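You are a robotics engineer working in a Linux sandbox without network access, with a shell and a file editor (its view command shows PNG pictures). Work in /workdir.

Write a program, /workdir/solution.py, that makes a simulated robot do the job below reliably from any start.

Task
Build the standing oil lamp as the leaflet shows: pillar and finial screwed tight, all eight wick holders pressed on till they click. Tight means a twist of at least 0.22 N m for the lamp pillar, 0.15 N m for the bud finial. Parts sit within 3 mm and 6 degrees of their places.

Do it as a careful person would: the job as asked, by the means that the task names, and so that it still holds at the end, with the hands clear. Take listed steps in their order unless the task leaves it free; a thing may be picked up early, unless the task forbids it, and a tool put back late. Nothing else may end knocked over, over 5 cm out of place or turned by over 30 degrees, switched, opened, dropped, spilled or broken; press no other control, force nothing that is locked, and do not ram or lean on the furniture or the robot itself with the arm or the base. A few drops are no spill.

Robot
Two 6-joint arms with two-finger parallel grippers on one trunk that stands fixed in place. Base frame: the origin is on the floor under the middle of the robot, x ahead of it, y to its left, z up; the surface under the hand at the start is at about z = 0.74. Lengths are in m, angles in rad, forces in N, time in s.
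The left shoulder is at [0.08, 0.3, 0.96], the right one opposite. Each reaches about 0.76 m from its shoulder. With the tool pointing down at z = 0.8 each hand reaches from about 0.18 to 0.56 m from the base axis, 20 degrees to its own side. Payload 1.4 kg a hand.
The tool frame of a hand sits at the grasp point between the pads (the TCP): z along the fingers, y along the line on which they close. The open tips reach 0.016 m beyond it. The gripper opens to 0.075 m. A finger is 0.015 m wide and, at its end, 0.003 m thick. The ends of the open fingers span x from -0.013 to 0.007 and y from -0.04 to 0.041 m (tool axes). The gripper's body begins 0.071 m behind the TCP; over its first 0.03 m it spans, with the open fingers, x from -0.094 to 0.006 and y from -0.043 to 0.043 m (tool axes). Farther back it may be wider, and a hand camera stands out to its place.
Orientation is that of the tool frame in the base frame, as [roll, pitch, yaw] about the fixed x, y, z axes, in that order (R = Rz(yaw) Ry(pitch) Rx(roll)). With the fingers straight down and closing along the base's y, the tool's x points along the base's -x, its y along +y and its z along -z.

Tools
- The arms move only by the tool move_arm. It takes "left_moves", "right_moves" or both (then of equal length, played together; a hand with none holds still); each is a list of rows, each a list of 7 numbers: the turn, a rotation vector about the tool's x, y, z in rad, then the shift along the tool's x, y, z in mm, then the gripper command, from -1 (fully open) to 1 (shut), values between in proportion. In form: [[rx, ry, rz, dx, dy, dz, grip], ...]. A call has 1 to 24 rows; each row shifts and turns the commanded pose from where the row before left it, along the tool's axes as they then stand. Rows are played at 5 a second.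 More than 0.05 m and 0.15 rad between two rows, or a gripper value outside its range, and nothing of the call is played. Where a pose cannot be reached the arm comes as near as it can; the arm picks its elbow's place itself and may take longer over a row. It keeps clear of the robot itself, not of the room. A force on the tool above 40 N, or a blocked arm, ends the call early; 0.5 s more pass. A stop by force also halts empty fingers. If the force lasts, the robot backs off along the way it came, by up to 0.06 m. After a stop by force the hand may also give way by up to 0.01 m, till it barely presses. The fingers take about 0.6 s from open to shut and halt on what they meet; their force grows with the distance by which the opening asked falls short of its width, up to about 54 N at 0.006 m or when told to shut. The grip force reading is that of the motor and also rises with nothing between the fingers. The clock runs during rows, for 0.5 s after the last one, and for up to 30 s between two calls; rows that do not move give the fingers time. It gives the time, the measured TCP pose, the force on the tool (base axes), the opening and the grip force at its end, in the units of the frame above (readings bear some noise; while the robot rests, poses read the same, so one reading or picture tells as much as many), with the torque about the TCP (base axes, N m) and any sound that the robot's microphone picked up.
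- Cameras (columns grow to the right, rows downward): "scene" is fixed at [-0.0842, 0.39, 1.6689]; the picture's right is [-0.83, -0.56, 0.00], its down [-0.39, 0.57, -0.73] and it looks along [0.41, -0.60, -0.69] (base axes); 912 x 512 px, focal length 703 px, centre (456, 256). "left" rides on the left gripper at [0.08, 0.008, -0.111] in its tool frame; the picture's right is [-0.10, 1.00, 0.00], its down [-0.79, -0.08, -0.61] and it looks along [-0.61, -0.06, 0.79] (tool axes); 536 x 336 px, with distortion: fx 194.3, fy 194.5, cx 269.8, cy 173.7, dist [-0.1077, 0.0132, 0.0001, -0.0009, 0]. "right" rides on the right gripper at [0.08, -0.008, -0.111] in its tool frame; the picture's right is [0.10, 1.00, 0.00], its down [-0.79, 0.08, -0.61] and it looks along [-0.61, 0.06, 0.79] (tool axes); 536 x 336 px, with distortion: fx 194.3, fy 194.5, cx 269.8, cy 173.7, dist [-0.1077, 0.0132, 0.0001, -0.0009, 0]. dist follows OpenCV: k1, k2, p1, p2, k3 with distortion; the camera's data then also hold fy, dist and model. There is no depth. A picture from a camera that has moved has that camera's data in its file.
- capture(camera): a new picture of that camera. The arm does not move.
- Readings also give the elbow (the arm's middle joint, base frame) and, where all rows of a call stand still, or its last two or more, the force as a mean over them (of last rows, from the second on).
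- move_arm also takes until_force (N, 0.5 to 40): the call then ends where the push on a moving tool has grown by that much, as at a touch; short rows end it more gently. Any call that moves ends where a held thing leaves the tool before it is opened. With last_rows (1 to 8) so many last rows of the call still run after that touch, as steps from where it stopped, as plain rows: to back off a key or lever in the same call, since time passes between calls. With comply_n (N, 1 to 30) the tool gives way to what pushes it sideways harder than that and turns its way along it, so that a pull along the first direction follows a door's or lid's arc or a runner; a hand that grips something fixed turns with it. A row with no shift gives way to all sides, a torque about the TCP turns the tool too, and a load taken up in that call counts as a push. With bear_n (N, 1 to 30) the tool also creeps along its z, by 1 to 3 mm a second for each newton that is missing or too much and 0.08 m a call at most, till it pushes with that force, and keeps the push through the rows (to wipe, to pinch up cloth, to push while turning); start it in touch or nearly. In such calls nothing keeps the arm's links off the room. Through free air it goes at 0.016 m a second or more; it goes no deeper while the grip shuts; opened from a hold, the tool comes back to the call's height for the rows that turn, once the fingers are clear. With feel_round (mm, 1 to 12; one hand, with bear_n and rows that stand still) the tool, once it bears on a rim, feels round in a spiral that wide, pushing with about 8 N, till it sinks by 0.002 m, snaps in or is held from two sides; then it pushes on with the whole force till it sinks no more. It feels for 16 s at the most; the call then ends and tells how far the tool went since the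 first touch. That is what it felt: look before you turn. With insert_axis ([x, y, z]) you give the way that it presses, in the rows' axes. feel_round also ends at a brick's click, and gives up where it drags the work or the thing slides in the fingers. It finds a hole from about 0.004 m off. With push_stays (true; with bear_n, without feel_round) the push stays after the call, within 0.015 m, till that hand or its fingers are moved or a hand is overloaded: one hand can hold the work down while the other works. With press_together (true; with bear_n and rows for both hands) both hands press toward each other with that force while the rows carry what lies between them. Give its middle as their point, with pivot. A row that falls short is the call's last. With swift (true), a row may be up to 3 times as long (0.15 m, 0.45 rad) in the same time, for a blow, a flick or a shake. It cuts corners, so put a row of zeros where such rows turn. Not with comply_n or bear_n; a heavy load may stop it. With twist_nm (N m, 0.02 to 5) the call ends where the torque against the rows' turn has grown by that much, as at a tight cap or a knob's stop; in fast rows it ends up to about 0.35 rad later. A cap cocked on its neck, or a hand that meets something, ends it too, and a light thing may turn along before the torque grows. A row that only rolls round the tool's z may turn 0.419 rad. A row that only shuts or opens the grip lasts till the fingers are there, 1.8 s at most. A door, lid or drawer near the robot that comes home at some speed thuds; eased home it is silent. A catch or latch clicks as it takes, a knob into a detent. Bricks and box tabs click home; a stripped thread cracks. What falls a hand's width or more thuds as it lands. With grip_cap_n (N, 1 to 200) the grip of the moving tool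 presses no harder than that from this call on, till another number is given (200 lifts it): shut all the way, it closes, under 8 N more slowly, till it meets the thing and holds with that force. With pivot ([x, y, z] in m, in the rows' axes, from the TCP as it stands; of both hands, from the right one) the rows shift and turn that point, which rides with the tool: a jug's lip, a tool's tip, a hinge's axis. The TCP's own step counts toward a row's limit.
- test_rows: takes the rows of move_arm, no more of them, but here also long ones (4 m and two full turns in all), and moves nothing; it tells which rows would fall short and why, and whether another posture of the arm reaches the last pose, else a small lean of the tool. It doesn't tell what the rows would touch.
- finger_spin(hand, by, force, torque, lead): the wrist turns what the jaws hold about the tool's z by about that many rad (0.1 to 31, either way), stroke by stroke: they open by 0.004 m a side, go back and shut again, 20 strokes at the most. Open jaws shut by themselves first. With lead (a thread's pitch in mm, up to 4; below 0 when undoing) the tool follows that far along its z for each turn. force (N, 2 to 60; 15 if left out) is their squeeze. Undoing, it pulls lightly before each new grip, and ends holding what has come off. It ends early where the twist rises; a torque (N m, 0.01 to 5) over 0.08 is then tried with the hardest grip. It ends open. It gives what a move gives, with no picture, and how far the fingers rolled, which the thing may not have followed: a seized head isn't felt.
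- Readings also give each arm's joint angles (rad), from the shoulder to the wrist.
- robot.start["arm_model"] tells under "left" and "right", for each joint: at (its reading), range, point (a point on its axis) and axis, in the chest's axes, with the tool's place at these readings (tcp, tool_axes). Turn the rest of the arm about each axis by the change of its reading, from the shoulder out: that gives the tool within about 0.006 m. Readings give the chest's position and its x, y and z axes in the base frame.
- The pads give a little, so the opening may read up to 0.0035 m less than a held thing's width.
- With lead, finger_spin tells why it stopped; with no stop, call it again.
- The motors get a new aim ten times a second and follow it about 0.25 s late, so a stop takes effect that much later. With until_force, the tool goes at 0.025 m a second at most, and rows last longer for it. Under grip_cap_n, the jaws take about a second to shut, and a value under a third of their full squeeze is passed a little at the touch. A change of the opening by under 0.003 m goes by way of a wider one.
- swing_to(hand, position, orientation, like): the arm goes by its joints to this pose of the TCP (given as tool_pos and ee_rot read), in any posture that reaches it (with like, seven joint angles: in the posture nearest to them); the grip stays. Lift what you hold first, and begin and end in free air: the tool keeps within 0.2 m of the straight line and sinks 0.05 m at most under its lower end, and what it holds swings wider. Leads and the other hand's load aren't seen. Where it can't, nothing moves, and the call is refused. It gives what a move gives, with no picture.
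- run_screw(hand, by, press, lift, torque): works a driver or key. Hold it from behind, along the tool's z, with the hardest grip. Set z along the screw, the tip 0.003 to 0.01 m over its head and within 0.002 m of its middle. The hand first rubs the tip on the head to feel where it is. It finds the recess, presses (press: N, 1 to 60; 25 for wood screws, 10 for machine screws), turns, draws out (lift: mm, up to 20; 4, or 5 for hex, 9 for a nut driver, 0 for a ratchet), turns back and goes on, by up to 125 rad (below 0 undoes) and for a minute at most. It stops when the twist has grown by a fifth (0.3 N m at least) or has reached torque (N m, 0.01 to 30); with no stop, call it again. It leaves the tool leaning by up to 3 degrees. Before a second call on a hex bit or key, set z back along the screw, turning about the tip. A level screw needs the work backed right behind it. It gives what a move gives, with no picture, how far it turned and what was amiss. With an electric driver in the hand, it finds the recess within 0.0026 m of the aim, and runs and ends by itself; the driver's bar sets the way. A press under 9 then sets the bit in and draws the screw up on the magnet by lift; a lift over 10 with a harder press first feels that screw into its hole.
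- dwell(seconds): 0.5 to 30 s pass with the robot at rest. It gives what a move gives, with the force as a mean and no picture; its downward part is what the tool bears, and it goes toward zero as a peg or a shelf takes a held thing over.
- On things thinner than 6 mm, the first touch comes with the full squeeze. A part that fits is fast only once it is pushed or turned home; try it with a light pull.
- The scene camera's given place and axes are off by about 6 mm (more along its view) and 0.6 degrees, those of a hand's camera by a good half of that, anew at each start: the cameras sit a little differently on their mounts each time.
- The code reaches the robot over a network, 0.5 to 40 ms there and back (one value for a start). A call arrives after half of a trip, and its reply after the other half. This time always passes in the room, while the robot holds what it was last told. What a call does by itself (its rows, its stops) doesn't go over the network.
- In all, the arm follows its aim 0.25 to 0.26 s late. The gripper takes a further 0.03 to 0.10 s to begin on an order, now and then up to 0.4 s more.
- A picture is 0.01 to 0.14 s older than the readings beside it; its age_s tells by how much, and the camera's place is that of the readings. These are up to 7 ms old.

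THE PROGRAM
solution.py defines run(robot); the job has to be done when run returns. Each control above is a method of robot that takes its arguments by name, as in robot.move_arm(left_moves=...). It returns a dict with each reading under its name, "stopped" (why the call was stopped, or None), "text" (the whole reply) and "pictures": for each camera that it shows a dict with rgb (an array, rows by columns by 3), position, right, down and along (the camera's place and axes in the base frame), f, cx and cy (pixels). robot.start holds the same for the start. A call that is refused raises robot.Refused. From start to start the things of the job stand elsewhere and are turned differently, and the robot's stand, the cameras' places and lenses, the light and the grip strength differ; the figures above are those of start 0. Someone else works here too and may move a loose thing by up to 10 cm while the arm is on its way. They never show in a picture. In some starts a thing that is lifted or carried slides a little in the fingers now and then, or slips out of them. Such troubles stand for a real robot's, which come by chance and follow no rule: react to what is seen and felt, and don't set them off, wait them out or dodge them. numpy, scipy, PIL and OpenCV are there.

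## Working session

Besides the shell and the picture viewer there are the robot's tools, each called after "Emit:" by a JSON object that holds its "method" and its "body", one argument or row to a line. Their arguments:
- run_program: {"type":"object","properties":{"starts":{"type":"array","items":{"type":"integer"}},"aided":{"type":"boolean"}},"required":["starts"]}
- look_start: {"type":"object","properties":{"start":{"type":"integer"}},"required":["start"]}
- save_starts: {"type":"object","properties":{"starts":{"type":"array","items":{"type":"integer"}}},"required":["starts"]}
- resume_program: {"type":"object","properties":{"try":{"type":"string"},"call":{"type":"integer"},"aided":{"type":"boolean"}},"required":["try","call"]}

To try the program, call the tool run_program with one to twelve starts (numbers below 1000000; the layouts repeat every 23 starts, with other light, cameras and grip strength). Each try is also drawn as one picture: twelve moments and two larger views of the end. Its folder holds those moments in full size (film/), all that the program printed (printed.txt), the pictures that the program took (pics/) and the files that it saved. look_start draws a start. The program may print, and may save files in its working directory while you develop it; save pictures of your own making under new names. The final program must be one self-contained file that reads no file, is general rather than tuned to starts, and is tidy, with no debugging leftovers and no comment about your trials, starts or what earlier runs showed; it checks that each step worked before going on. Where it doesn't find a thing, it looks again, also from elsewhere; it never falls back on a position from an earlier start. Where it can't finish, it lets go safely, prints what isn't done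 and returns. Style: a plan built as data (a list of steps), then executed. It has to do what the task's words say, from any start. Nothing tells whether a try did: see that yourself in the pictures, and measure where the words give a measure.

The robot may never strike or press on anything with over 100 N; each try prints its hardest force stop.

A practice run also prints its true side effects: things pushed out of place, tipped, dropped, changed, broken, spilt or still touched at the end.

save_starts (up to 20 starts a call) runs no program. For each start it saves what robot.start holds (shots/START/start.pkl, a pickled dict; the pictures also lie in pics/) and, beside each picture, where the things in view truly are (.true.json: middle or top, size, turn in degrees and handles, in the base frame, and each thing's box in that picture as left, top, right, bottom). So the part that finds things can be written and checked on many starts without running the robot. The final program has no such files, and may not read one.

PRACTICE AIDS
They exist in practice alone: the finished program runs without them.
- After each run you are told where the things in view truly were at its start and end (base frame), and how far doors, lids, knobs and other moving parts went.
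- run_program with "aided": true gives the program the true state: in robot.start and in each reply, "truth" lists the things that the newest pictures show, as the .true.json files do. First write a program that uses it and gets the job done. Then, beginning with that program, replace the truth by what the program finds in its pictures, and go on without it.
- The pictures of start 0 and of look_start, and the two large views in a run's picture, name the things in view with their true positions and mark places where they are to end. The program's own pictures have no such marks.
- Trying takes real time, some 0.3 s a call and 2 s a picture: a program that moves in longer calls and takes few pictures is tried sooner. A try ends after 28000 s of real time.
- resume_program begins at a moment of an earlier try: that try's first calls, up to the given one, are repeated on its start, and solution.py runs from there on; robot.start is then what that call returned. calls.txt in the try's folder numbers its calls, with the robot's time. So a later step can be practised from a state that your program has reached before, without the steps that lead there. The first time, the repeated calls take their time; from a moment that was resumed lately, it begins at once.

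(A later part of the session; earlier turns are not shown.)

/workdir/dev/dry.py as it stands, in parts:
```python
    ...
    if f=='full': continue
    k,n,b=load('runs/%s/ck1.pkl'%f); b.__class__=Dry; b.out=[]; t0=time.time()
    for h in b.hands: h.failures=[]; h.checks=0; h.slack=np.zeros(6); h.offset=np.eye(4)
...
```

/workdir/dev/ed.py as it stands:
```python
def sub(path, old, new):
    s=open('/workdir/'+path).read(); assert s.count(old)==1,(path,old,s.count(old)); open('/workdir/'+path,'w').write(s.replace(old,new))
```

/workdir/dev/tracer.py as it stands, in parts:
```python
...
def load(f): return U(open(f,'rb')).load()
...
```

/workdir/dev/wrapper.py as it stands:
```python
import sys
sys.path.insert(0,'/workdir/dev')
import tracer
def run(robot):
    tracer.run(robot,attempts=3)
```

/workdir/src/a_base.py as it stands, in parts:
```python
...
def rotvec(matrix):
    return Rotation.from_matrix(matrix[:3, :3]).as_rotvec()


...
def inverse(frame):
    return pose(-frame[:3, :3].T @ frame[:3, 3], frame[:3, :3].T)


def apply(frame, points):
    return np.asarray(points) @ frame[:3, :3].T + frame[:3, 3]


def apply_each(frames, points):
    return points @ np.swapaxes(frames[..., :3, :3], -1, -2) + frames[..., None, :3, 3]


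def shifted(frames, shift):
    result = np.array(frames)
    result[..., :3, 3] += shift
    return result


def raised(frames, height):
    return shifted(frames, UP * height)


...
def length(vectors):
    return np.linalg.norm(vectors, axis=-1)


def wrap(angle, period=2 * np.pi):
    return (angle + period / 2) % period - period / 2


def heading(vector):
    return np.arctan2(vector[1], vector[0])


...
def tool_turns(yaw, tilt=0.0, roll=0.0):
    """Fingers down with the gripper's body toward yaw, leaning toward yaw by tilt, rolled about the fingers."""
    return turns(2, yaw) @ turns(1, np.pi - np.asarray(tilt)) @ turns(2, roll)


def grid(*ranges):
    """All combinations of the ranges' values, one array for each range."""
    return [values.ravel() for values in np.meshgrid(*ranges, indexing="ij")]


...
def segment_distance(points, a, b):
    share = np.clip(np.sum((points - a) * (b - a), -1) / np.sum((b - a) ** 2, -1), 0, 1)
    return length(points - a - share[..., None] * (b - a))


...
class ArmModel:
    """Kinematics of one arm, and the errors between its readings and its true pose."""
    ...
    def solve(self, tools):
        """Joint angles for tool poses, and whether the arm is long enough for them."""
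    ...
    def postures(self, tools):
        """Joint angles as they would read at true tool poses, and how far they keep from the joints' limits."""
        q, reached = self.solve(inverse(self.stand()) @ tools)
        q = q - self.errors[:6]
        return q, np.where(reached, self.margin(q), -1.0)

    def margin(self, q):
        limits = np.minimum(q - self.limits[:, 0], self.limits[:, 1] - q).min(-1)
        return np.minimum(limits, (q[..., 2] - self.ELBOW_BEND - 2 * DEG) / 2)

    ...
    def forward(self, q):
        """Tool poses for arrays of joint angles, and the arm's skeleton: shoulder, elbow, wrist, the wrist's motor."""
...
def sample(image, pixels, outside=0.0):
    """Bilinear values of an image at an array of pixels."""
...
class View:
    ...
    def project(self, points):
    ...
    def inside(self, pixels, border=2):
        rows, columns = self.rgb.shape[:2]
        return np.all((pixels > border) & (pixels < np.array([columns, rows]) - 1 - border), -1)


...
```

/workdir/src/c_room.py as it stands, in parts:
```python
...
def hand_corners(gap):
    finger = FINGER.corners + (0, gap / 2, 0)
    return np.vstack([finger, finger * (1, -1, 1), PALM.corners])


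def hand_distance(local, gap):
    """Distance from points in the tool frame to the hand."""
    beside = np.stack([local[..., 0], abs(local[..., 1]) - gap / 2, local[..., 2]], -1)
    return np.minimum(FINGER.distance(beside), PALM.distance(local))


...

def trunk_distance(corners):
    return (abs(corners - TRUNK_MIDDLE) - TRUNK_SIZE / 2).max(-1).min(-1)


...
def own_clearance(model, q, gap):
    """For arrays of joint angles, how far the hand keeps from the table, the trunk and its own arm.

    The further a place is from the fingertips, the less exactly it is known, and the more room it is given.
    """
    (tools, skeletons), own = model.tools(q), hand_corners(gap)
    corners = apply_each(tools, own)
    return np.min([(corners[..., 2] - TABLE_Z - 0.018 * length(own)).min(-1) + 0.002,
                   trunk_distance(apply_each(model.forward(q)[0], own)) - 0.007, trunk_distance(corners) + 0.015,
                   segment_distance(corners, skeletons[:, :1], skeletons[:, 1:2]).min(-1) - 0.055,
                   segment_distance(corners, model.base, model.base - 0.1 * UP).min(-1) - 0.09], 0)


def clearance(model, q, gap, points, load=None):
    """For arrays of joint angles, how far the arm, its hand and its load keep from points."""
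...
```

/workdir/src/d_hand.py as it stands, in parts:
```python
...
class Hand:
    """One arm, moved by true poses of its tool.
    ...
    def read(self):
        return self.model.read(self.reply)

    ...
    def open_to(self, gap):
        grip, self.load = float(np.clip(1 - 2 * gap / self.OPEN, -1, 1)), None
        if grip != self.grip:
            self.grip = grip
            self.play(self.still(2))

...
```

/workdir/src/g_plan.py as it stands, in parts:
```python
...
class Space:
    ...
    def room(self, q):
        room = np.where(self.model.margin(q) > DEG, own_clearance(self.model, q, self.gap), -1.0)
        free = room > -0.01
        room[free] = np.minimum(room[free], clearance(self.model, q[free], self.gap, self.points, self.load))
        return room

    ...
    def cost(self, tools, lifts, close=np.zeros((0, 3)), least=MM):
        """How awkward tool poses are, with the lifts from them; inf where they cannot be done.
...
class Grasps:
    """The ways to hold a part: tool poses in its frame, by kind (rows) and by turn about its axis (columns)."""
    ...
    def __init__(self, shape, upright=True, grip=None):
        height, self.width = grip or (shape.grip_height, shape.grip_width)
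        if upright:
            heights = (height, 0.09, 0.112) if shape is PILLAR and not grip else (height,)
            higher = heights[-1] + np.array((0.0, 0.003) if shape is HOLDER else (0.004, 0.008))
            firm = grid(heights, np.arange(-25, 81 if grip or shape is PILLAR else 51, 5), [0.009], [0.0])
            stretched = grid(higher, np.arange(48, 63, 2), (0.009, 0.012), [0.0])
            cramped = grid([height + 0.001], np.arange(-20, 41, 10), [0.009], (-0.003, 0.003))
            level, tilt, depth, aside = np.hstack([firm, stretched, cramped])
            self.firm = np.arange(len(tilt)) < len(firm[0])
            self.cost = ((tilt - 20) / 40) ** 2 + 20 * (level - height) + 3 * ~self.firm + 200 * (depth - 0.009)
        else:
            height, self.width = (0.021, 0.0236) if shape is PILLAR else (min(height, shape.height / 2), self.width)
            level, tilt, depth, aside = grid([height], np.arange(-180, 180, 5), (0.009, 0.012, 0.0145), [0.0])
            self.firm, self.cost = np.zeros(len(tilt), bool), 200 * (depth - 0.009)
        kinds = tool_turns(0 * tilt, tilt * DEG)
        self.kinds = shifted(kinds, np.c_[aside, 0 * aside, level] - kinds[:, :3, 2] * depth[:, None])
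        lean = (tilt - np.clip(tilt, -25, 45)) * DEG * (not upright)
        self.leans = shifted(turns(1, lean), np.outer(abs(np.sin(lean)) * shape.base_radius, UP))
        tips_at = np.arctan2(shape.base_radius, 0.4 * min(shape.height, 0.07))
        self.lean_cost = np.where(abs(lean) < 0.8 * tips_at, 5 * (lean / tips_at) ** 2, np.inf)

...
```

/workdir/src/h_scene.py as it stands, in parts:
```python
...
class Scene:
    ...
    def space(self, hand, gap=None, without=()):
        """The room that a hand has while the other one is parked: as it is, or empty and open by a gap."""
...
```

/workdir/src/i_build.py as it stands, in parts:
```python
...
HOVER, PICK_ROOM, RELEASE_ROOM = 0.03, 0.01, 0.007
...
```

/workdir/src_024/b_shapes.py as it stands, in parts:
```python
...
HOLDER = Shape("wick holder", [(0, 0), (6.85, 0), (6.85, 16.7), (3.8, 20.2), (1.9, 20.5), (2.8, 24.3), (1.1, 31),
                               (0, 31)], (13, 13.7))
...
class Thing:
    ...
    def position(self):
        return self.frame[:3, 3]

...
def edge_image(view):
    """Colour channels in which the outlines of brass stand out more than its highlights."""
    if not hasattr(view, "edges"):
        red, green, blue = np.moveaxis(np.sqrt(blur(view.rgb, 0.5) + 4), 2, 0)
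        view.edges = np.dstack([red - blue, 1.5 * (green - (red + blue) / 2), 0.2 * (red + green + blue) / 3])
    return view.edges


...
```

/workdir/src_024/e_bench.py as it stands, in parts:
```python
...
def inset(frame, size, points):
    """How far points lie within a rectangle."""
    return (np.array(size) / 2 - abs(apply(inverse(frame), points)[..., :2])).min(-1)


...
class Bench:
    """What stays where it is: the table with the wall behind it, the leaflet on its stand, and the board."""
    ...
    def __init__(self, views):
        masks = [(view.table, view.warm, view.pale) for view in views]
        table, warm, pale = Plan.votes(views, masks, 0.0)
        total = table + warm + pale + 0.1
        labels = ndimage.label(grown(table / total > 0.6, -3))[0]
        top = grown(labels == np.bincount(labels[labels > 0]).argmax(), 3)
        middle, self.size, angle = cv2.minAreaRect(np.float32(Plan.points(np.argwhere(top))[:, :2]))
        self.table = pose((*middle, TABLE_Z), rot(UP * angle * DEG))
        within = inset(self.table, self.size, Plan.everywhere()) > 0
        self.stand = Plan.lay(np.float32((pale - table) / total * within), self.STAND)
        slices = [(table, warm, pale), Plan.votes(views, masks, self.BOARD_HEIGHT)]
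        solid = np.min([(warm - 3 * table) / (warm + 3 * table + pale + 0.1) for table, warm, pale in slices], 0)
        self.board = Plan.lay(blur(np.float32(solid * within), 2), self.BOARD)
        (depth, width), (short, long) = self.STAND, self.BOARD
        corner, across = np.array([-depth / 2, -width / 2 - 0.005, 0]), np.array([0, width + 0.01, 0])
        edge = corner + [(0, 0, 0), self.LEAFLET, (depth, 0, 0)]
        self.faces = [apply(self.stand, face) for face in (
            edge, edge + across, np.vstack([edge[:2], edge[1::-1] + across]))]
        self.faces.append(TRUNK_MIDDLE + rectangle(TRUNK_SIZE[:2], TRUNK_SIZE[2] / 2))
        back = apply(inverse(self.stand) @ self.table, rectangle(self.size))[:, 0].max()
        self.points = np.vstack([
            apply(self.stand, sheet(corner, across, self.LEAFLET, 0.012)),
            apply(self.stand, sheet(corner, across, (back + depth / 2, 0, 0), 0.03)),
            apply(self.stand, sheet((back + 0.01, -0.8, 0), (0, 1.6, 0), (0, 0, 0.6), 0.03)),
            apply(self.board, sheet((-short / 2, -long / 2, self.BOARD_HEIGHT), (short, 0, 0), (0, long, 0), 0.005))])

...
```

```bash
cd /workdir; cat > dev/tr4.py <<'EOF'
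import sys,pickle,re; sys.path.insert(0,'/workdir/src')
from i_build import *
np.set_printoptions(precision=1,suppress=True,linewidth=200)
D=pickle.load(open('runs/028_start0/tr.pkl','rb')); st=pickle.load(open('shots/0/start.pkl','rb')); M={k:ArmModel(st,k) for k in('right','left')}
def terms(m,T,gap):
    q=m.solve(T)[0]; t,sk=m.forward(q); own=hand_corners(gap); c=apply(T,own)
    a=segment_distance(c,sk[0],sk[1]); b=segment_distance(c,m.base,m.base-.1*UP)
    return 'q',q/DEG,'arm %.0f col %.0f'%(a.min()*1e3,b.min()*1e3),own[b.argmin()]*1e3,(c[b.argmin()]-m.base)*1e3,'trunk %.1f'%(trunk_distance(c)*1e3)
print(M['right'].base)
for side,gap,P,t in D:
    m=re.search(r'fall short: row (\d+)',t); k=int(m.group(1))-1 if m else 99
    if k<3: print(k,side[0],gap,*terms(M[side],P[k],gap)); print('     ',t[:260])
print()
R=[]
for side,gap,P,t in D:
    m=re.search(r'fall short: row (\d+)',t); k=int(m.group(1))-1 if m else 24
    if k>=3:
        c=apply(P[k-1],hand_corners(gap)); R.append((segment_distance(c,M[side].base,M[side].base-.1*UP).min(),side[0],terms(M[side],P[k-1],gap)))
for r in sorted(R,key=lambda r:r[0])[:8]: print(r[1],*r[2])
EOF
python dev/tr4.py; tail -3 runs/024_start2/moves.txt; tail -3 runs/024_start2/joints.txt;  tail -2 runs/024_start2/calls.txt | cut -c1-600
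```

```text
[ 0.1 -0.3  1. ]
1 r 0.024 q [  9.6 -15.3 155.8  32.7  91.1   9.6] arm 6 col 9 [ 113.  -22. -133.] [  7.    5.  -21.6] trunk 15.8
      right hand would fall short: row 2, 3, 4, 5, 6, 7, 8, 9, 10, 11, 12, 13, 14, 15, 16, 17, 18, 19, 20, 21, 22, 23, 24 (row 2: the arm would meet the robot's body; short by 0.094 m and 0.0 rad; no clear posture reaches the last pose from here)
0 r 0.045 q [53.4 45.  66.2 91.3 85.3 11.3] arm 95 col 293 [  95.  -22. -113.] [157.8 229.5  90.9] trunk 45.0
      right hand would fall short: row 1 (row 1: joint 4 at its end (1 is at the shoulder); short by 0.02 m and 0.052 rad; no clear posture reaches the last pose from here)
1 r 0.024 q [-11.2 -17.9 157.3  29.9  88.8  -6.2] arm 14 col 10 [ 113.   22. -133.] [  8.8   3.9 -30.4] trunk 15.2
      right hand would fall short: row 2, 3, 4, 5, 6, 7, 8, 9, 10, 11, 12, 13, 14, 15, 16, 17, 18, 19, 20, 21, 22, 23, 24 (row 2: the arm would meet the robot's body; short by 0.1 m and 0.0 rad; no clear posture reaches the last pose from here; it does with the tool
1 r 0.045 q [ 25.3   2.  151.5  24.9  90.4  15.2] arm 46 col 43 [ 113.  -22. -133.] [ 26.   34.1 -40.4] trunk 15.3
      right hand would fall short: row 2, 3, 4, 5, 6, 7, 8, 9, 10, 11, 12, 13, 14, 15, 16, 17, 18, 19, 20, 21, 22, 23, 24 (row 2: the arm would meet the robot's body; short by 0.052 m and 0.0 rad; no clear posture reaches the last pose from here; it does with the to
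1 r 0.024 q [  7.7   4.7 143.4  43.1  88.6   7.2] arm 25 col 47 [ 113.  -22. -133.] [45.4  4.8 12.4] trunk 15.4
      right hand would fall short: row 2, 3, 4, 5, 6, 7, 8, 9, 10, 11, 12, 13, 14, 15, 16, 17, 18, 19, 20, 21, 22, 23, 24 (row 2: the arm would meet the robot's body; short by 0.03 m and 0.0 rad; no clear posture reaches the last pose from here)
1 r 0.045 q [-19.6  -8.9 151.3  32.1  89.9  -0.8] arm 29 col 36 [ 113.   22. -133.] [ 34.7   8.7 -18.5] trunk 15.2
      right hand would fall short: row 2, 3, 4, 5, 6, 7, 8, 9, 10, 11, 12, 13, 14, 15, 16, 17, 18, 19, 20, 21, 22, 23, 24 (row 2: the arm would meet the robot's body; short by 0.069 m and 0.0 rad; no clear posture reaches the last pose from here; it does with the to
0 l 0.045 q [55.5 42.7 60.4 93.5 86.  13.1] arm 90 col 304 [  95.   22. -113.] [ 147.7 -239.1  115.7] trunk 46.6
      left hand would fall short: row 1, 22, 23, 24 (row 1: joint 4 at its end (1 is at the shoulder); short by 0.042 m and 0.105 rad; no clear posture reaches the last pose from here)

r q [ 20.2  -7.8 151.5  36.9  90.2 -20.9] arm 36 col 42 [ 113.   22. -133.] [ 32.8 -25.7  -5.8] trunk -1.4
r q [-38.2   6.7 147.3  28.1  89.3  19.2] arm 56 col 61 [ 113.  -22. -133.] [ 60.7  -8.  -32.7] trunk -6.4
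l q [-43.5   2.8 141.2  35.2  90.1   7.5] arm 49 col 68 [ 113.   22. -133.] [48.8 48.  -8.8] trunk -3.4
l q [-27.3  29.4 138.8  35.1  85.7   9.9] arm 61 col 71 [ 113.   22. -133.] [ 66.4  25.5 -32.9] trunk -3.0
l q [ 44.4  -3.6 146.5  26.5  86.3 -19.1] arm 63 col 72 [ 113.  -22. -133.] [ 67.2 -26.2 -31.7] trunk -6.1
l q [ 18.6  10.8 140.2  46.5  83.6  19.4] arm 50 col 74 [ 113.   22. -133.] [ 46.9 -52.7  22. ] trunk -5.0
l q [-41.7  -1.4 145.1  34.   91.1  24.8] arm 61 col 75 [ 113.   22. -133.] [ 74.6   6.  -12.3] trunk 1.4
l q [-44.4  10.2 135.4  42.5  89.7   2. ] arm 63 col 85 [ 113.   22. -133.] [48.1 69.8  7.5] trunk -1.7
1536 r 2 [ 228.7 -406.   817.6] F [-1.0, 0.1, -1.1] T [0.0, -0.01, 0.01] g23.4  
1537 r 2 [ 229.8 -406.9  818.5] F [-1.0, 0.5, -1.0] T [0.0, -0.02, 0.02] g23.4  
1538 r 4 [ 212.4 -397.9  798.3] F [0.9, 1.1, 1.3] T [0.02, 0.02, -0.01] g23.4  
1536 2 -38.662 -3.407 146.854 31.549 95.23 65.697 0.05 0.15 -0.06 0.36 0.3 0.36 0.599 0.708 -0.881 0.591 0.312 1.035 1.4 0.3 0.4
1537 2 -38.52 -3.094 146.453 31.65 95.243 65.839 0.05 0.15 -0.06 0.36 0.3 0.36 0.825 0.936 -0.953 0.535 0.433 1.265 3.0 -0.4 0.8
1538 4 -40.517 -3.781 153.513 25.334 95.051 63.734 0.0 0.0 0.0 0.0 0.0 0.0 0.0 0.0 0.0 0.0 0.0 0.0 0.0 0.0 0.0
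1537 2225.3 s move_arm
1538 2226.4 s move_arm
```

```bash
cd /workdir; cat > dev/tr2.py <<'EOF'
import sys,pickle,re; sys.path.insert(0,'/workdir/src')
from i_build import *
def run(robot):
    rng=np.random.default_rng(0); out=[]
    for side,gap in (('right',.024),('left',.045)):
        h=Hand(robot,side); m=h.model; N=60000; h.open_to(gap); g=h.grip
        T=shifted(tool_turns(rng.uniform(-3.14,3.14,N),rng.uniform(-25,50,N)*DEG),np.c_[rng.uniform(.17,.27,N),-m.mirror*rng.uniform(.05,.6,N),rng.uniform(.755,.85,N)])
        q,ok=m.solve(T); ok&=m.margin(q)>2*DEG; S=shifted(T,(.035,0,0)); q2,ok2=m.solve(S); ok&=ok2&(m.margin(q2)>2*DEG); T,S,q=T[ok],S[ok],q[ok]
        c=apply_each(T,hand_corners(gap)); sk=m.forward(q)[1]
        d=trunk_distance(c); a=segment_distance(c,sk[:,:1],sk[:,1:2]).min(-1); b=segment_distance(c,m.base,m.base-.1*UP).min(-1)
        ok=(d>-.002)&(a>.045)&(b>.06)&((d<.012)|(b<.1)|(q[:,2]>150*DEG)); T,S=T[ok][:500],S[ok][:500]
        for t,s in zip(T,S):
            rows=[]; c=h.command
            for p in (shifted(s,(.03,0,.03)),s,t):
                ch=inverse(c)@p; c=p; rows.append([*rotvec(ch),*(ch[:3,3]*1e3),g])
            try: r=robot.test_rows(**{side+'_moves':rows})
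            except robot.Refused as e: print('refused',e); continue
            out.append((side,gap,t,r['text']))
    pickle.dump(out,open('tr.pkl','wb'))
EOF
cat > solution.py <<'EOF'
import sys; sys.path.insert(0,'/workdir/dev')
from tr2 import run
EOF
```

```text
(no output)
```

Emit:
{"method": "run_program", "body": {
  "starts": [0],
  "aided": true
}}

```text
start 0: the program ran to its end; ended at 38 s after 1002 calls; force stops 0; side effects: none; picture: runs/029_start0/film.png
truly, at the start (base frame, m): oil lamp foot middle [0.44, -0.35, 0.797], turned -81.0 degrees; drip plate middle [0.45, -0.505, 0.752], turned -90.0 degrees; pot-shaped knop middle [0.313, -0.215, 0.755], turned 178.0 degrees; ribbed ring middle [0.422, -0.014, 0.749], turned -72.0 degrees; five-beaked oil dish middle [0.428, -0.17, 0.752], turned -90.0 degrees; lamp baluster middle [0.548, -0.113, 0.756], turned -40.0 degrees; three-beaked oil dish middle [0.45, -0.67, 0.751], turned 86.0 degrees; lamp pillar middle [0.331, -0.573, 0.804], turned -10.0 degrees; bud finial middle [0.31, -0.681, 0.764], turned 163.0 degrees; wick holder middle [0.219, -0.263, 0.755], turned -85.0 degrees; wick holder middle [0.218, -0.563, 0.755], turned 172.0 degrees; wick holder middle [0.228, -0.158, 0.755], turned 114.0 degrees; wick holder middle [0.278, -0.638, 0.755], turned 111.0 degrees; wick holder middle [0.523, -0.165, 0.755], turned -111.0 degrees; wick holder middle [0.264, -0.117, 0.755], turned -75.0 degrees; wick holder middle [0.311, -0.167, 0.755], turned -170.0 degrees
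truly, at the end (base frame, m): oil lamp foot middle [0.44, -0.35, 0.797], turned -81.0 degrees; drip plate middle [0.45, -0.505, 0.752], turned -90.0 degrees; pot-shaped knop middle [0.313, -0.215, 0.755], turned 178.0 degrees; ribbed ring middle [0.422, -0.014, 0.749], turned -72.0 degrees; five-beaked oil dish middle [0.428, -0.17, 0.752], turned -90.0 degrees; lamp baluster middle [0.548, -0.113, 0.756], turned -40.0 degrees; three-beaked oil dish middle [0.45, -0.67, 0.751], turned 86.0 degrees; lamp pillar middle [0.331, -0.573, 0.804], turned -10.0 degrees; bud finial middle [0.31, -0.681, 0.764], turned 163.0 degrees; wick holder middle [0.219, -0.263, 0.755], turned -85.0 degrees; wick holder middle [0.218, -0.563, 0.755], turned 172.0 degrees; wick holder middle [0.228, -0.158, 0.755], turned 114.0 degrees; wick holder middle [0.278, -0.638, 0.755], turned 111.0 degrees; wick holder middle [0.523, -0.165, 0.755], turned -111.0 degrees; wick holder middle [0.264, -0.117, 0.755], turned -75.0 degrees; wick holder middle [0.311, -0.167, 0.755], turned -170.0 degrees
```

```bash
cd /workdir; cp dev/wrapper.py solution.py; cat > dev/tr4.py <<'EOF'
import sys,pickle,re; sys.path.insert(0,'/workdir/src')
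from i_build import *
np.set_printoptions(precision=0,suppress=True,linewidth=200)
D=pickle.load(open('runs/029_start0/tr.pkl','rb')); st=pickle.load(open('shots/0/start.pkl','rb')); M={k:ArmModel(st,k) for k in('right','left')}
def terms(m,T,gap):
    q=m.solve(T)[0]; t,sk=m.forward(q); own=hand_corners(gap); c=apply(T,own)
    a=segment_distance(c,sk[0],sk[1]); b=segment_distance(c,m.base,m.base-.1*UP); d=(abs(c-TRUNK_MIDDLE)-TRUNK_SIZE/2).max(-1)
    return d.min()*1e3,a.min()*1e3,b.min()*1e3,q/DEG,own[d.argmin()]*1e3,c[d.argmin()]*1e3,own[b.argmin()]*1e3,(c[b.argmin()]-m.base)*1e3
bad=[];good=[]
for side,gap,T,t in D:
    x=terms(M[side],T,gap)
    if 'short' in t:
        if 'row 3:' in t and 'body' in t: bad.append((x,side,re.search(r'short by (\S+)',t).group(1)))
    else: good.append(x)
print(len(D),len(bad),len(good))
for x,s,by in sorted(bad,key=lambda b:-b[0][0])[:45]: print(s[0],'%.1f %.0f %.0f'%x[:3],*x[3:],by)
g=np.array([x[:3]+(x[3][2],) for x in good]); print(np.percentile(g,[0,1,5,25,50,95,100],axis=0))
EOF
python dev/tr4.py
```

```text
1000 10 989
l 6.9 156 162 [-54.  10. 149.  19.  97.  76.] [-35.  32. -20.] [153. 457. 792.] [   7.   43. -101.] [119. 111. -93.] 0.011
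r 1.1 133 138 [-47.   4. 150.  30.  81.  69.] [-94. -43. -64.] [ 141. -451.  848.] [  7. -43. -64.] [124. -62. -95.] 0.009
l 0.8 130 142 [-29.   6. 158.   8. 129.  78.] [  7.  46. -52.] [166. 406. 810.] [   7.   43. -101.] [ 119.   77. -113.] 0.011
r 0.7 125 138 [  18.    4.  151.   34.   56. -107.] [-55.  29. -38.] [ 166. -190.  855.] [  7.  43. -64.] [ 128.   47. -119.] 0.003
r 0.7 143 144 [-48.   2. 152.  22. 101.  68.] [  7. -43. -64.] [ 166. -400.  847.] [   7.  -43. -101.] [109. -93. -77.] 0.009
l 0.3 153 160 [-64.  18. 139.  35.  74.  54.] [-35.  32. -20.] [165. 449. 804.] [  7.  46. -52.] [ 108.  117. -113.] 0.011
r -0.0 121 122 [ 30.  -8. 157.  24.  69. -71.] [-94.  35. -52.] [ 154. -137.  880.] [   7.   43. -101.] [110.  52. -71.] 0.003
l -0.7 168 166 [-61.  19. 143.  28.  69.  66.] [-55.  40. -38.] [164. 443. 801.] [  7.  46. -52.] [ 132.   99. -122.] 0.004
r -1.0 74 67 [ 23. -15. 162.  19. 100.  34.] [  95.  -22. -113.] [  83. -237.  879.] [  93.  -22. -149.] [ 14.  65. -46.] 0.018
l -1.8 157 166 [-67.  20. 151.  12.  68.  81.] [-44.  31. -95.] [148. 448. 835.] [   7.   43. -101.] [ 120.  115. -101.] 0.024
[[ -2.  46.  61.  99.]
 [ -2.  51.  66. 109.]
 [ -1.  59.  73. 127.]
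 [  3.  88.  98. 140.]
 [  8. 123. 129. 147.]
 [ 41. 181. 197. 158.]
 [ 69. 215. 281. 165.]]
```

```bash
cd /workdir; cat >> dev/tr4.py <<'EOF'
box=np.array([(x,y,z) for x in(.06,.165) for y in(-.45,.45) for z in(.78,.88)])
E=np.vstack([np.linspace(box[a],box[b],int(length(box[a]-box[b])/.008)+2) for a,b in((4,6),(5,7),(4,5),(6,7),(0,4),(1,5),(2,6),(3,7))]); print(len(E))
R=[]
for side,gap,T,t in D:
    x=terms(M[side],T,gap); e=hand_distance(apply(inverse(T),E),gap).min()*1e3
    if 'short' in t and 'body' in t: print('%.1f %.1f'%(x[0],e),re.search(r'short by (\S+)',t).group(1),t[30:50])
q=np.array([-40.517,-3.781,153.513,25.334,95.051,63.734])*DEG; T=M['right'].forward(q)[0]
for dz in (0,-.005,-.01): print(terms(M['right'],raised(T,dz),.0234),hand_distance(apply(inverse(raised(T,dz)),E),.0234).min()*1e3)
EOF
python dev/tr4.py | tail -16
```

```text
 [ 41. 181. 197. 158.]
 [ 69. 215. 281. 165.]]
316
0.7 -18.3 0.009 ow 3 (row 3: the arm
1.1 -16.0 0.009 ow 3 (row 3: the arm
0.7 -7.3 0.003 ow 3 (row 3: the arm
-1.0 4.0 0.018 ow 3 (row 3: the arm
-0.0 -8.0 0.003 ow 3 (row 3: the arm
0.3 -12.0 0.011 w 3 (row 3: the arm 
-1.8 -18.0 0.024 w 3 (row 3: the arm 
6.9 -16.0 0.011 w 3 (row 3: the arm 
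-0.7 -10.0 0.004 w 3 (row 3: the arm 
0.8 -12.0 0.011 w 3 (row 3: the arm 
(np.float64(5.344175393011463), np.float64(128.3254187193428), np.float64(130.95504453638165), array([-41.,  -4., 154.,  25.,  95.,  64.]), array([-55., -29., -38.]), array([ 170., -439.,  841.]), array([   7.,  -43., -101.]), array([112., -69., -64.])) -12.0
(np.float64(5.344175393011463), np.float64(130.8897720568188), np.float64(130.95504453638165), array([-41.,  -3., 154.,  24.,  95.,  64.]), array([-55., -29., -38.]), array([ 170., -439.,  836.]), array([   7.,  -43., -101.]), array([112., -69., -69.])) -14.0
(np.float64(5.344175393011463), np.float64(133.40430467178777), np.float64(130.95504453638165), array([-41.,  -1., 155.,  22.,  95.,  64.]), array([-55., -29., -38.]), array([ 170., -439.,  831.]), array([   7.,  -43., -101.]), array([112., -69., -74.])) -14.0
```

```bash
cd /workdir; cat > /tmp/e4.py <<'EOF'
import sys; sys.path.insert(0,'/workdir/dev')
from ed import sub
sub('src/c_room.py','''

def trunk_distance(corners):''','''TRUNK_EDGES = np.vstack([np.linspace(a, b, 113 if a[1] != b[1] else 14) for side in (-0.45, 0.45) for a, b in (
    ((0.165, -0.45, 0.83 + side / 9), (0.165, 0.45, 0.83 + side / 9)), ((0.165, side, 0.78), (0.165, side, 0.88)),
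    ((0.06, side, 0.78), (0.165, side, 0.78)), ((0.06, side, 0.88), (0.165, side, 0.88)))])


def trunk_distance(corners):''')
sub('src/c_room.py','''    corners = apply_each(tools, own)
    return np.min([''','''    corners, read = apply_each(tools, own), model.forward(q)[0]
    trunk = trunk_distance(apply_each(read, own))
    near = np.float32(read[trunk < 0.04])
    edges = hand_distance((np.float32(TRUNK_EDGES) - near[:, None, :3, 3]) @ near[:, :3, :3], gap).min(-1)
    trunk[trunk < 0.04] = np.minimum(trunk[trunk < 0.04], edges + 0.002)
    return np.min([''')
sub('src/c_room.py','''                   trunk_distance(apply_each(model.forward(q)[0], own)) - 0.007, trunk_distance(corners) + 0.015,
''','''                   trunk, trunk_distance(corners) + 0.015,
''')
sub('src/c_room.py','model.base - 0.1 * UP).min(-1) - 0.09]','model.base - 0.1 * UP).min(-1) - 0.075]')
sub('src/c_room.py','''    The further a place is from the fingertips, the less exactly it is known, and the more room it is given.
''','''    The further a place is from the fingertips, the less exactly it is known, and the more room it is given.
    The robot itself keeps off the trunk by its readings, so the poses as read must be clear of it too.
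''')
EOF
python /tmp/e4.py; cat > dev/tight.py <<'EOF'
import sys,time; sys.path.insert(0,'/workdir/dev')
from tracer import *
f,x,y=sys.argv[1],*map(float,sys.argv[2:4])
k,n,b=load('runs/%s/ck1.pkl'%f)
for h in b.hands: h.failures=[]
t=min(b.loose,key=lambda t:length(t.position[:2]*1e3-(x,y))); b.loose=[o for o in b.loose if o is t or (o.shape is HOLDER and 'keep' in sys.argv)]
B_=b.bench.board; print('thing',t.position*1e3,'in board',apply(inverse(B_),t.position)*1e3,'board',B_[:3,3]*1e3,heading(B_[:,0])/DEG,'gap to the edge',-inset(B_,Bench.BOARD,t.position)*1e3-t.shape.radius*1e3)
print([ (o['name'],o['centre'],o['size'],o['yaw']) for o in load('runs/%s/truth1.pkl'%f) if 'board' in o['name'] or length(np.array(o['centre'][:2])*1e3-(x,y))<25])
g=Grasps(t.shape,t.upright)
for h in b.hands:
    tools=g.tools(t.frame).reshape(-1,4,4); q,m=h.model.postures(tools); ok=m>1.5*DEG
    if not ok.any(): continue
    sp=b.space(h,g.width+PICK_ROOM,[t]); room=np.full(len(q),-1.); own=room.copy(); own[ok]=own_clearance(h.model,q[ok],sp.gap); ok&=own>.002
    room[ok]=clearance(h.model,q[ok],sp.gap,sp.points)
    for i in np.argsort(-room)[:8]:
        T=tools[i]; print(h.side[0],'room %.1f own %.1f m %.0f'%(room[i]*1e3,own[i]*1e3,m[i]/DEG),'tilt %.0f'%(np.arccos(-T[2,2])/DEG),'closing vs board %.0f'%(wrap(heading(T[:,1])-heading(B_[:,0]),np.pi)/DEG),'axis pt',apply(inverse(T),t.middle)*1e3,'cost %.1f'%g.cost[i//30])
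EOF
export OMP_NUM_THREADS=1; python dev/tight.py 024_start4 278 -421;  python dev/tight.py 024_start13 423 31; python dev/tight.py 024_start2 202 -389 keep; python dev/tight.py 024_start2 228 -383;  python dev/tight.py 024_start7 336 141; python dev/tight.py 024_start19 184 106
```

```text
thing [ 278.5 -421.5  740. ] in board [-48.3 -65.7   0. ] board [ 330.2 -358.4  740. ] -3.0 gap to the edge -1.5069772888768798
[('wick holder', [0.291, -0.414, 0.755], [0.014, 0.014, 0.031], -19.0)]
r room 0.6 own 4.0 m 19 tilt 52 closing vs board -63 axis pt [ 2.4 -0.  13.8] cost 4.3
r room 0.6 own 8.3 m 19 tilt 50 closing vs board -63 axis pt [ 2.3 -0.  13.9] cost 4.2
r room 0.6 own 8.3 m 19 tilt 48 closing vs board -63 axis pt [ 2.2  0.  14. ] cost 4.2
r room 0.6 own 10.0 m 11 tilt 52 closing vs board 21 axis pt [ 2.4 -0.  13.8] cost 4.3
r room 0.6 own 10.0 m 11 tilt 50 closing vs board 21 axis pt [ 2.3  0.  13.9] cost 4.2
r room 0.6 own 10.1 m 12 tilt 48 closing vs board 21 axis pt [ 2.2 -0.  14. ] cost 4.2
r room -1.3 own 2.2 m 10 tilt 56 closing vs board 21 axis pt [ 2.5  0.  13.7] cost 4.5
r room -1.4 own 8.6 m 10 tilt 54 closing vs board 21 axis pt [ 2.4  0.  13.8] cost 4.4
thing [423.7  31.3 740. ] in board [48.2 68.7  0. ] board [448.2 -49.  740. ] 51.99999999999999 gap to the edge -1.6810055892123517
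[('wick holder', [0.433, 0.033, 0.755], [0.014, 0.014, 0.031], 4.0)]
r room 1.7 own 6.8 m 31 tilt 20 closing vs board 86 axis pt [ 3.2 -0.   8.9] cost 3.0
r room 1.6 own 7.6 m 21 tilt 10 closing vs board 86 axis pt [ 3.1 -0.   9.5] cost 3.1
r room 0.7 own 6.0 m 46 tilt 40 closing vs board 86 axis pt [ 2.9 -0.   7.8] cost 3.3
r room 0.7 own 6.3 m 39 tilt 30 closing vs board 86 axis pt [ 3.1 -0.   8.4] cost 3.1
r room 0.6 own 6.3 m 39 tilt 30 closing vs board -82 axis pt [3.1 0.  8.4] cost 3.1
r room 0.6 own 6.8 m 31 tilt 20 closing vs board -82 axis pt [3.2 0.  8.9] cost 3.0
r room 0.6 own 7.6 m 21 tilt 10 closing vs board -82 axis pt [3.1 0.  9.5] cost 3.1
r room -1.3 own 5.1 m 43 tilt 35 closing vs board -82 axis pt [0. 0. 9.] cost 0.1
l room 1.7 own 6.8 m 32 tilt 20 closing vs board 86 axis pt [ 3.2 -0.   8.9] cost 3.0
l room 1.6 own 7.6 m 32 tilt 10 closing vs board 86 axis pt [ 3.1 -0.   9.5] cost 3.1
l room 0.7 own 6.0 m 29 tilt 40 closing vs board 86 axis pt [ 2.9 -0.   7.8] cost 3.3
l room 0.7 own 6.3 m 32 tilt 30 closing vs board 86 axis pt [ 3.1 -0.   8.4] cost 3.1
l room 0.6 own 8.6 m 30 tilt 0 closing vs board 86 axis pt [ 3. -0. 10.] cost 3.3
l room 0.6 own 7.3 m 28 tilt 10 closing vs board 86 axis pt [ 2.8 -0.  10.5] cost 3.6
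l room 0.6 own 6.3 m 20 tilt 30 closing vs board -82 axis pt [3.1 0.  8.4] cost 3.1
l room 0.6 own 6.8 m 25 tilt 20 closing vs board -82 axis pt [3.2 0.  8.9] cost 3.0
thing [ 202.8 -389.3  740. ] in board [-75.6 -39.5   0. ] board [ 279.3 -351.8  740. ] -1.5 gap to the edge 25.719604050443216
[('wick holder', [0.216, -0.39, 0.755], [0.014, 0.014, 0.031], 96.0)]
r room 2.4 own 7.3 m 23 tilt 10 closing vs board -40 axis pt [-3.1 -0.   9.5] cost 3.6
r room 1.8 own 2.9 m 17 tilt 0 closing vs board -29 axis pt [-3.  0. 10.] cost 3.3
r room 0.9 own 6.3 m 28 tilt 20 closing vs board -40 axis pt [-3.2 -0.   8.9] cost 4.0
r room 0.6 own 7.3 m 19 tilt 10 closing vs board -29 axis pt [-3.1  0.   9.5] cost 3.6
r room 0.5 own 7.3 m 26 tilt 10 closing vs board -52 axis pt [-3.1  0.   9.5] cost 3.6
r room -1.4 own 4.1 m 33 tilt 10 closing vs board 19 axis pt [ 2.8  0.  10.5] cost 3.6
r room -1.4 own 4.1 m 11 tilt 10 closing vs board -4 axis pt [-0.  0.  9.] cost 0.6
r room -1.4 own 3.4 m 12 tilt 5 closing vs board -4 axis pt [0. 0. 9.] cost 0.4
l room 0.6 own 2.2 m 8 tilt 56 closing vs board -4 axis pt [ 2.5  0.  13.7] cost 4.5
l room 0.6 own 8.6 m 3 tilt 54 closing vs board -4 axis pt [ 2.4  0.  13.8] cost 4.4
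l room -2.4 own 5.6 m 3 tilt 54 closing vs board -4 axis pt [ 0.  0. 12.] cost 4.3
l room -1000.0 own -1000.0 m -57 tilt 40 closing vs board -53 axis pt [2.9 0.  7.8] cost 3.3
l room -1000.0 own -1000.0 m -57 tilt 40 closing vs board -40 axis pt [2.9 0.  7.8] cost 3.3
l room -1000.0 own -1000.0 m -57 tilt 40 closing vs board -29 axis pt [2.9 0.  7.8] cost 3.3
l room -1000.0 own -1000.0 m -57 tilt 40 closing vs board -17 axis pt [2.9 0.  7.8] cost 3.3
l room -1000.0 own -1000.0 m -57 tilt 40 closing vs board -4 axis pt [2.9 0.  7.8] cost 3.3
thing [ 228.7 -383.5  746.9] in board [-49.7 -33.1   6.9] board [ 279.3 -351.8  740. ] -1.5 gap to the edge -0.10649564582917215
[('wick holder', [0.216, -0.39, 0.755], [0.014, 0.014, 0.031], 96.0), ('wick holder', [0.23, -0.378, 0.747], [0.014, 0.014, 0.031], 75.0)]
r room -1.4 own 3.7 m 37 tilt 10 closing vs board 71 axis pt [ 0.   0.  14.5] cost 1.1
r room -2.4 own 4.3 m 48 tilt 20 closing vs board 71 axis pt [ 0.   0.  14.5] cost 1.1
r room -2.4 own 2.5 m 42 tilt 15 closing vs board 71 axis pt [ 0.  0. 12.] cost 0.6
r room -2.4 own 4.9 m 43 tilt 15 closing vs board 71 axis pt [ 0.   0.  14.5] cost 1.1
r room -3.4 own 3.7 m 45 tilt 25 closing vs board 71 axis pt [-0.   0.  14.5] cost 1.1
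r room -3.7 own 3.1 m 40 tilt 30 closing vs board 71 axis pt [-0.   0.  14.5] cost 1.1
r room -6.6 own 2.6 m 35 tilt 35 closing vs board 71 axis pt [ 0.   0.  14.5] cost 1.1
r room -1000.0 own -1000.0 m -18 tilt 88 closing vs board 71 axis pt [-0.   0.  14.5] cost 1.1
l room -1000.0 own -1000.0 m -57 tilt 90 closing vs board 71 axis pt [ 0. -0.  9.] cost 0.0
l room -1000.0 own -1000.0 m -57 tilt 90 closing vs board 71 axis pt [0. 0. 9.] cost 0.0
l room -1000.0 own -1000.0 m -57 tilt 90 closing vs board 71 axis pt [ 0. -0.  9.] cost 0.0
l room -1000.0 own -1000.0 m -57 tilt 90 closing vs board 71 axis pt [0. 0. 9.] cost 0.0
l room -1000.0 own -1000.0 m -57 tilt 90 closing vs board 71 axis pt [-0.  0.  9.] cost 0.0
l room -1000.0 own -1000.0 m -57 tilt 90 closing vs board 71 axis pt [0. 0. 9.] cost 0.0
l room -1000.0 own -1000.0 m -57 tilt 90 closing vs board 71 axis pt [-0.  0.  9.] cost 0.0
l room -1000.0 own -1000.0 m -57 tilt 90 closing vs board 72 axis pt [ 0. -0.  9.] cost 0.0
thing [336.  141.2 740. ] in board [ -8.4 100.6   0. ] board [415.9  79.5 740. ] 47.5 gap to the edge 3.7951675603408663
[('wick holder', [0.34, 0.131, 0.755], [0.014, 0.014, 0.031], 13.0)]
r room 5.6 own 7.6 m 11 tilt 10 closing vs board 7 axis pt [3.1 0.  9.5] cost 3.1
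r room 5.6 own 6.8 m 16 tilt 20 closing vs board -6 axis pt [3.2 0.  8.9] cost 3.0
r room 5.6 own 8.6 m 9 tilt 0 closing vs board 7 axis pt [ 3.  0. 10.] cost 3.3
r room 5.6 own 7.6 m 11 tilt 10 closing vs board -6 axis pt [3.1 0.  9.5] cost 3.1
r room 5.6 own 6.8 m 12 tilt 20 closing vs board 7 axis pt [3.2 0.  8.9] cost 3.0
r room 4.9 own 6.3 m 19 tilt 30 closing vs board -6 axis pt [ 3.1 -0.   8.4] cost 3.1
r room 4.6 own 6.3 m 12 tilt 30 closing vs board 7 axis pt [ 3.1 -0.   8.4] cost 3.1
r room 3.8 own 6.0 m 21 tilt 40 closing vs board -6 axis pt [ 2.9 -0.   7.8] cost 3.3
l room 5.5 own 2.2 m 7 tilt 56 closing vs board 6 axis pt [ 2.5  0.  13.7] cost 4.5
l room 5.5 own 10.1 m 14 tilt 48 closing vs board -6 axis pt [ 2.2 -0.  14. ] cost 4.2
l room 5.5 own 10.0 m 13 tilt 50 closing vs board -6 axis pt [ 2.3  0.  13.9] cost 4.2
l room 5.5 own 10.0 m 11 tilt 52 closing vs board -6 axis pt [ 2.4  0.  13.8] cost 4.3
l room 5.5 own 8.6 m 10 tilt 54 closing vs board -6 axis pt [ 2.4 -0.  13.8] cost 4.4
l room 5.5 own 2.2 m 9 tilt 56 closing vs board -6 axis pt [ 2.5 -0.  13.7] cost 4.5
l room 4.8 own 6.2 m 12 tilt 48 closing vs board 6 axis pt [ 2.2 -0.  14. ] cost 4.2
l room 4.8 own 5.2 m 11 tilt 50 closing vs board 6 axis pt [ 2.3  0.  13.9] cost 4.2
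thing [184.  107.2 740. ] in board [-35.7 251.8   0. ] board [380.4 -54.3 740. ] 42.5 gap to the edge 146.39903781275981
[('lamp baluster', [0.175, 0.113, 0.756], [0.032, 0.032, 0.032], -141.0)]
r room 40.0 own 5.7 m 24 tilt 25 closing vs board 47 axis pt [0. 0. 9.] cost 1.3
r room 40.0 own 2.2 m 29 tilt 15 closing vs board 47 axis pt [-0.  0.  9.] cost 0.8
r room 40.0 own 2.1 m 31 tilt 10 closing vs board 47 axis pt [ 2.8  0.  10.5] cost 3.6
r room 40.0 own 3.7 m 32 tilt 20 closing vs board 35 axis pt [ 2.5  0.  11. ] cost 4.0
r room 40.0 own 7.0 m 26 tilt 20 closing vs board 47 axis pt [ 2.5  0.  11. ] cost 4.0
r room 40.0 own 3.7 m 31 tilt 25 closing vs board 35 axis pt [ 0. -0.  9.] cost 1.3
r room 40.0 own 5.0 m 27 tilt 20 closing vs board 47 axis pt [-0.  0.  9.] cost 1.0
r room -1000.0 own -1000.0 m -57 tilt 40 closing vs board -84 axis pt [2.9 0.  7.8] cost 3.3
l room 40.0 own 5.7 m 39 tilt 25 closing vs board 47 axis pt [0. 0. 9.] cost 1.3
l room 40.0 own 4.9 m 44 tilt 25 closing vs board 60 axis pt [0. 0. 9.] cost 1.3
l room 40.0 own 4.6 m 45 tilt 25 closing vs board 72 axis pt [ 0. -0.  9.] cost 1.3
l room 40.0 own 3.0 m 36 tilt 20 closing vs board 11 axis pt [-0.  0.  9.] cost 1.0
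l room 40.0 own 5.5 m 38 tilt 20 closing vs board 24 axis pt [0. 0. 9.] cost 1.0
l room 40.0 own 6.2 m 40 tilt 20 closing vs board 35 axis pt [ 0. -0.  9.] cost 1.0
l room 40.0 own 6.6 m 48 tilt 15 closing vs board 47 axis pt [-0.  0.  9.] cost 0.8
l room 40.0 own 5.6 m 44 tilt 15 closing vs board 60 axis pt [-0. -0.  9.] cost 0.8
```

```bash
cd /workdir; cat > dev/brd.py <<'EOF'
import sys,glob; sys.path.insert(0,'/workdir/dev')
from tracer import *
for run in sys.argv[1:]:
    k,n,b=load('runs/%s/ck1.pkl'%run); F=b.bench.board; res=[[] for _ in range(4)]; size=np.array(Bench.BOARD)
    for f in glob.glob('runs/%s/ov/*.pkl'%run):
        v=load(f)[0]; v.rgb=np.float32(v.rgb)
        for e,(ax,sg) in enumerate([(0,1),(0,-1),(1,1),(1,-1)]):
            P=np.zeros((30,3)); P[:,ax]=sg*size[ax]/2; P[:,1-ax]=np.linspace(-.45,.45,30)*size[1-ax]; P[:,2]=.012; N=np.zeros(3); N[ax]=sg
            eye=apply(inverse(F),v.eye)
            if eye[ax]*sg>size[ax]/2: P[:,2]=0
            W=apply(F,P); ok=(length(W-v.eye)<.26)&v.inside(v.project(W),15)
            d=np.arange(-.008,.008,.00025); px=v.project(W[ok,None]+d[:,None]*(F[:3,:3]@N))
            if not ok.any(): continue
            E=sample(edge_image(v),px)[...,0]; t=sample(np.float32(v.table),px); w=sample(np.float32(v.warm),px)
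            for a,tt,ww in zip(E,t,w):
                if tt[-10:].min()>.9 and ww[:10].min()>.9:
                    g=-np.diff(a); res[e].append((d[g.argmax()]+.000125,P[0,2]))
    print(run,[(len(r),[round(float(np.median([x[0] for x in r if x[1]==z]))*1e3,1) if sum(x[1]==z for x in r)>8 else None for z in (0,.012)]) for r in res])
EOF
export OMP_NUM_THREADS=1; python dev/brd.py 024_start{4,13,2,7,19}
```

```text
024_start4 [(435, [-2.9, -0.4]), (314, [-1.1, -1.0]), (290, [-0.5, 0.1]), (299, [-0.1, -1.4])]
024_start13 [(349, [-2.6, -1.1]), (376, [-0.9, 0.1]), (856, [-1.4, -0.9]), (360, [-1.6, -0.6])]
024_start2 [(954, [-1.1, 0.4]), (1085, [-2.6, -1.6]), (781, [-1.1, -0.4]), (860, [-1.9, -0.1])]
024_start7 [(1051, [-1.1, -0.6]), (706, [-1.6, -0.6]), (1052, [-1.1, -1.1]), (150, [None, -1.6])]
024_start19 [(487, [-2.9, -1.4]), (391, [-0.1, 0.9]), (571, [-2.1, -0.9]), (551, [-0.6, 0.4])]
```

```bash
cd /workdir; cat > /tmp/e5.py <<'EOF'
import sys; sys.path.insert(0,'/workdir/dev')
from ed import sub
sub('src/e_bench.py','(depth, width), (short, long) = self.STAND, self.BOARD','(depth, width), (short, long) = self.STAND, np.array(self.BOARD) - 0.003')
sub('src/g_plan.py','''            level, tilt, depth, aside = grid([height], np.arange(-180, 180, 5), (0.009, 0.012, 0.0145), [0.0])
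            self.firm, self.cost = np.zeros(len(tilt), bool), 200 * (depth - 0.009)
''','''            level, tilt, depth, aside = grid((height, height + 0.003), np.arange(-180, 180, 5), (0.009, 0.012, 0.0145), [0.0])
            self.firm, self.cost = np.zeros(len(tilt), bool), 200 * (depth - 0.009) + 2 * (level > height)
''')
EOF
python /tmp/e5.py; sed -i "s/k,n,b=load('runs\/%s\/ck1.pkl'%f); b.__class__=Dry;/k,n,b=load('runs\/%s\/ck1.pkl'%f); b.__class__=Dry; P_=b.bench.points; on=(abs(P_[:,2]-.752)<1e-6)\&(inset(b.bench.board,Bench.BOARD,P_)>-1e-4); P_[on]=apply(b.bench.board,apply(inverse(b.bench.board),P_[on])*((83\/86,177\/180,1) if f<'025' else 1));/" dev/dry.py
export OMP_NUM_THREADS=1; (python dev/dry.py 024_start{2,4} > /tmp/d1.txt 2>&1 & python dev/dry.py 024_start{13,19} > /tmp/d2.txt 2>&1; wait); cat /tmp/d1.txt /tmp/d2.txt; cat dev/wrapper.py; cat > solution.py <<'EOF'
import sys
sys.path.insert(0,'/workdir/dev')
import tracer
def run(robot):
    tracer.run(robot, last=1, attempts=2)
EOF
```

```text
024_start2 |drip R1 |knop R1 |ribb R1 |pill R0 r156deg |five R2 | R3 | R3 | R2 | R2 | R2 |balu R1 |thre R2 | relayR10(lying [ 313 -450] t35 h16 m34 r13.7 o2.6) R2 | relayR12([ 202 -389] t10 h14 m23 r2.4 o7.3) R3 | BRUSHR22(lying [ 228 -383] t10 h12 m37 r0.5 o3.7) relayR10(lying [312 -49] t35 h16 m46 r40.0 o2.6) R3 | |fini R0 r132deg 175s
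024_start4 |drip R1 |knop R1 |ribb R1 |pill R0 r144deg |five R2 | R3 | R3 | R2 | R2 | R2 |balu R1 |thre R2 | R3 | R4 | BRUSHR22([ 278 -421] t10 h13 m35 r-1.4 o6.6) R3 | |fini R0 r132deg 48s
024_start13 |drip R3 |knop L1 |ribb L2 |pill L1 l108deg |five L2 | R4 | L4 | R3 | L3 | L3 |balu L2 |thre R3 | relayR14([ 750 -145] t54 h18 m8 r40.0 o8.6) L6 | relayR11(lying [412 -92] t50 h17 m31 r17.3 o2.5) L3 | TURN48 relayR13([423  31] t30 h14 m39 r2.4 o6.3) L4 | |fini R5 l120deg 192s
024_start19 |drip R2 |knop L1 |ribb L2 |pill R0 l132deg |five L2 | R3 | L3 | R2 | L3 | R3 |balu L6 |thre R2 | L4 | L5 | L7 | |fini R1 l120deg 65s
import sys
sys.path.insert(0,'/workdir/dev')
import tracer
def run(robot):
    tracer.run(robot,attempts=3)
```

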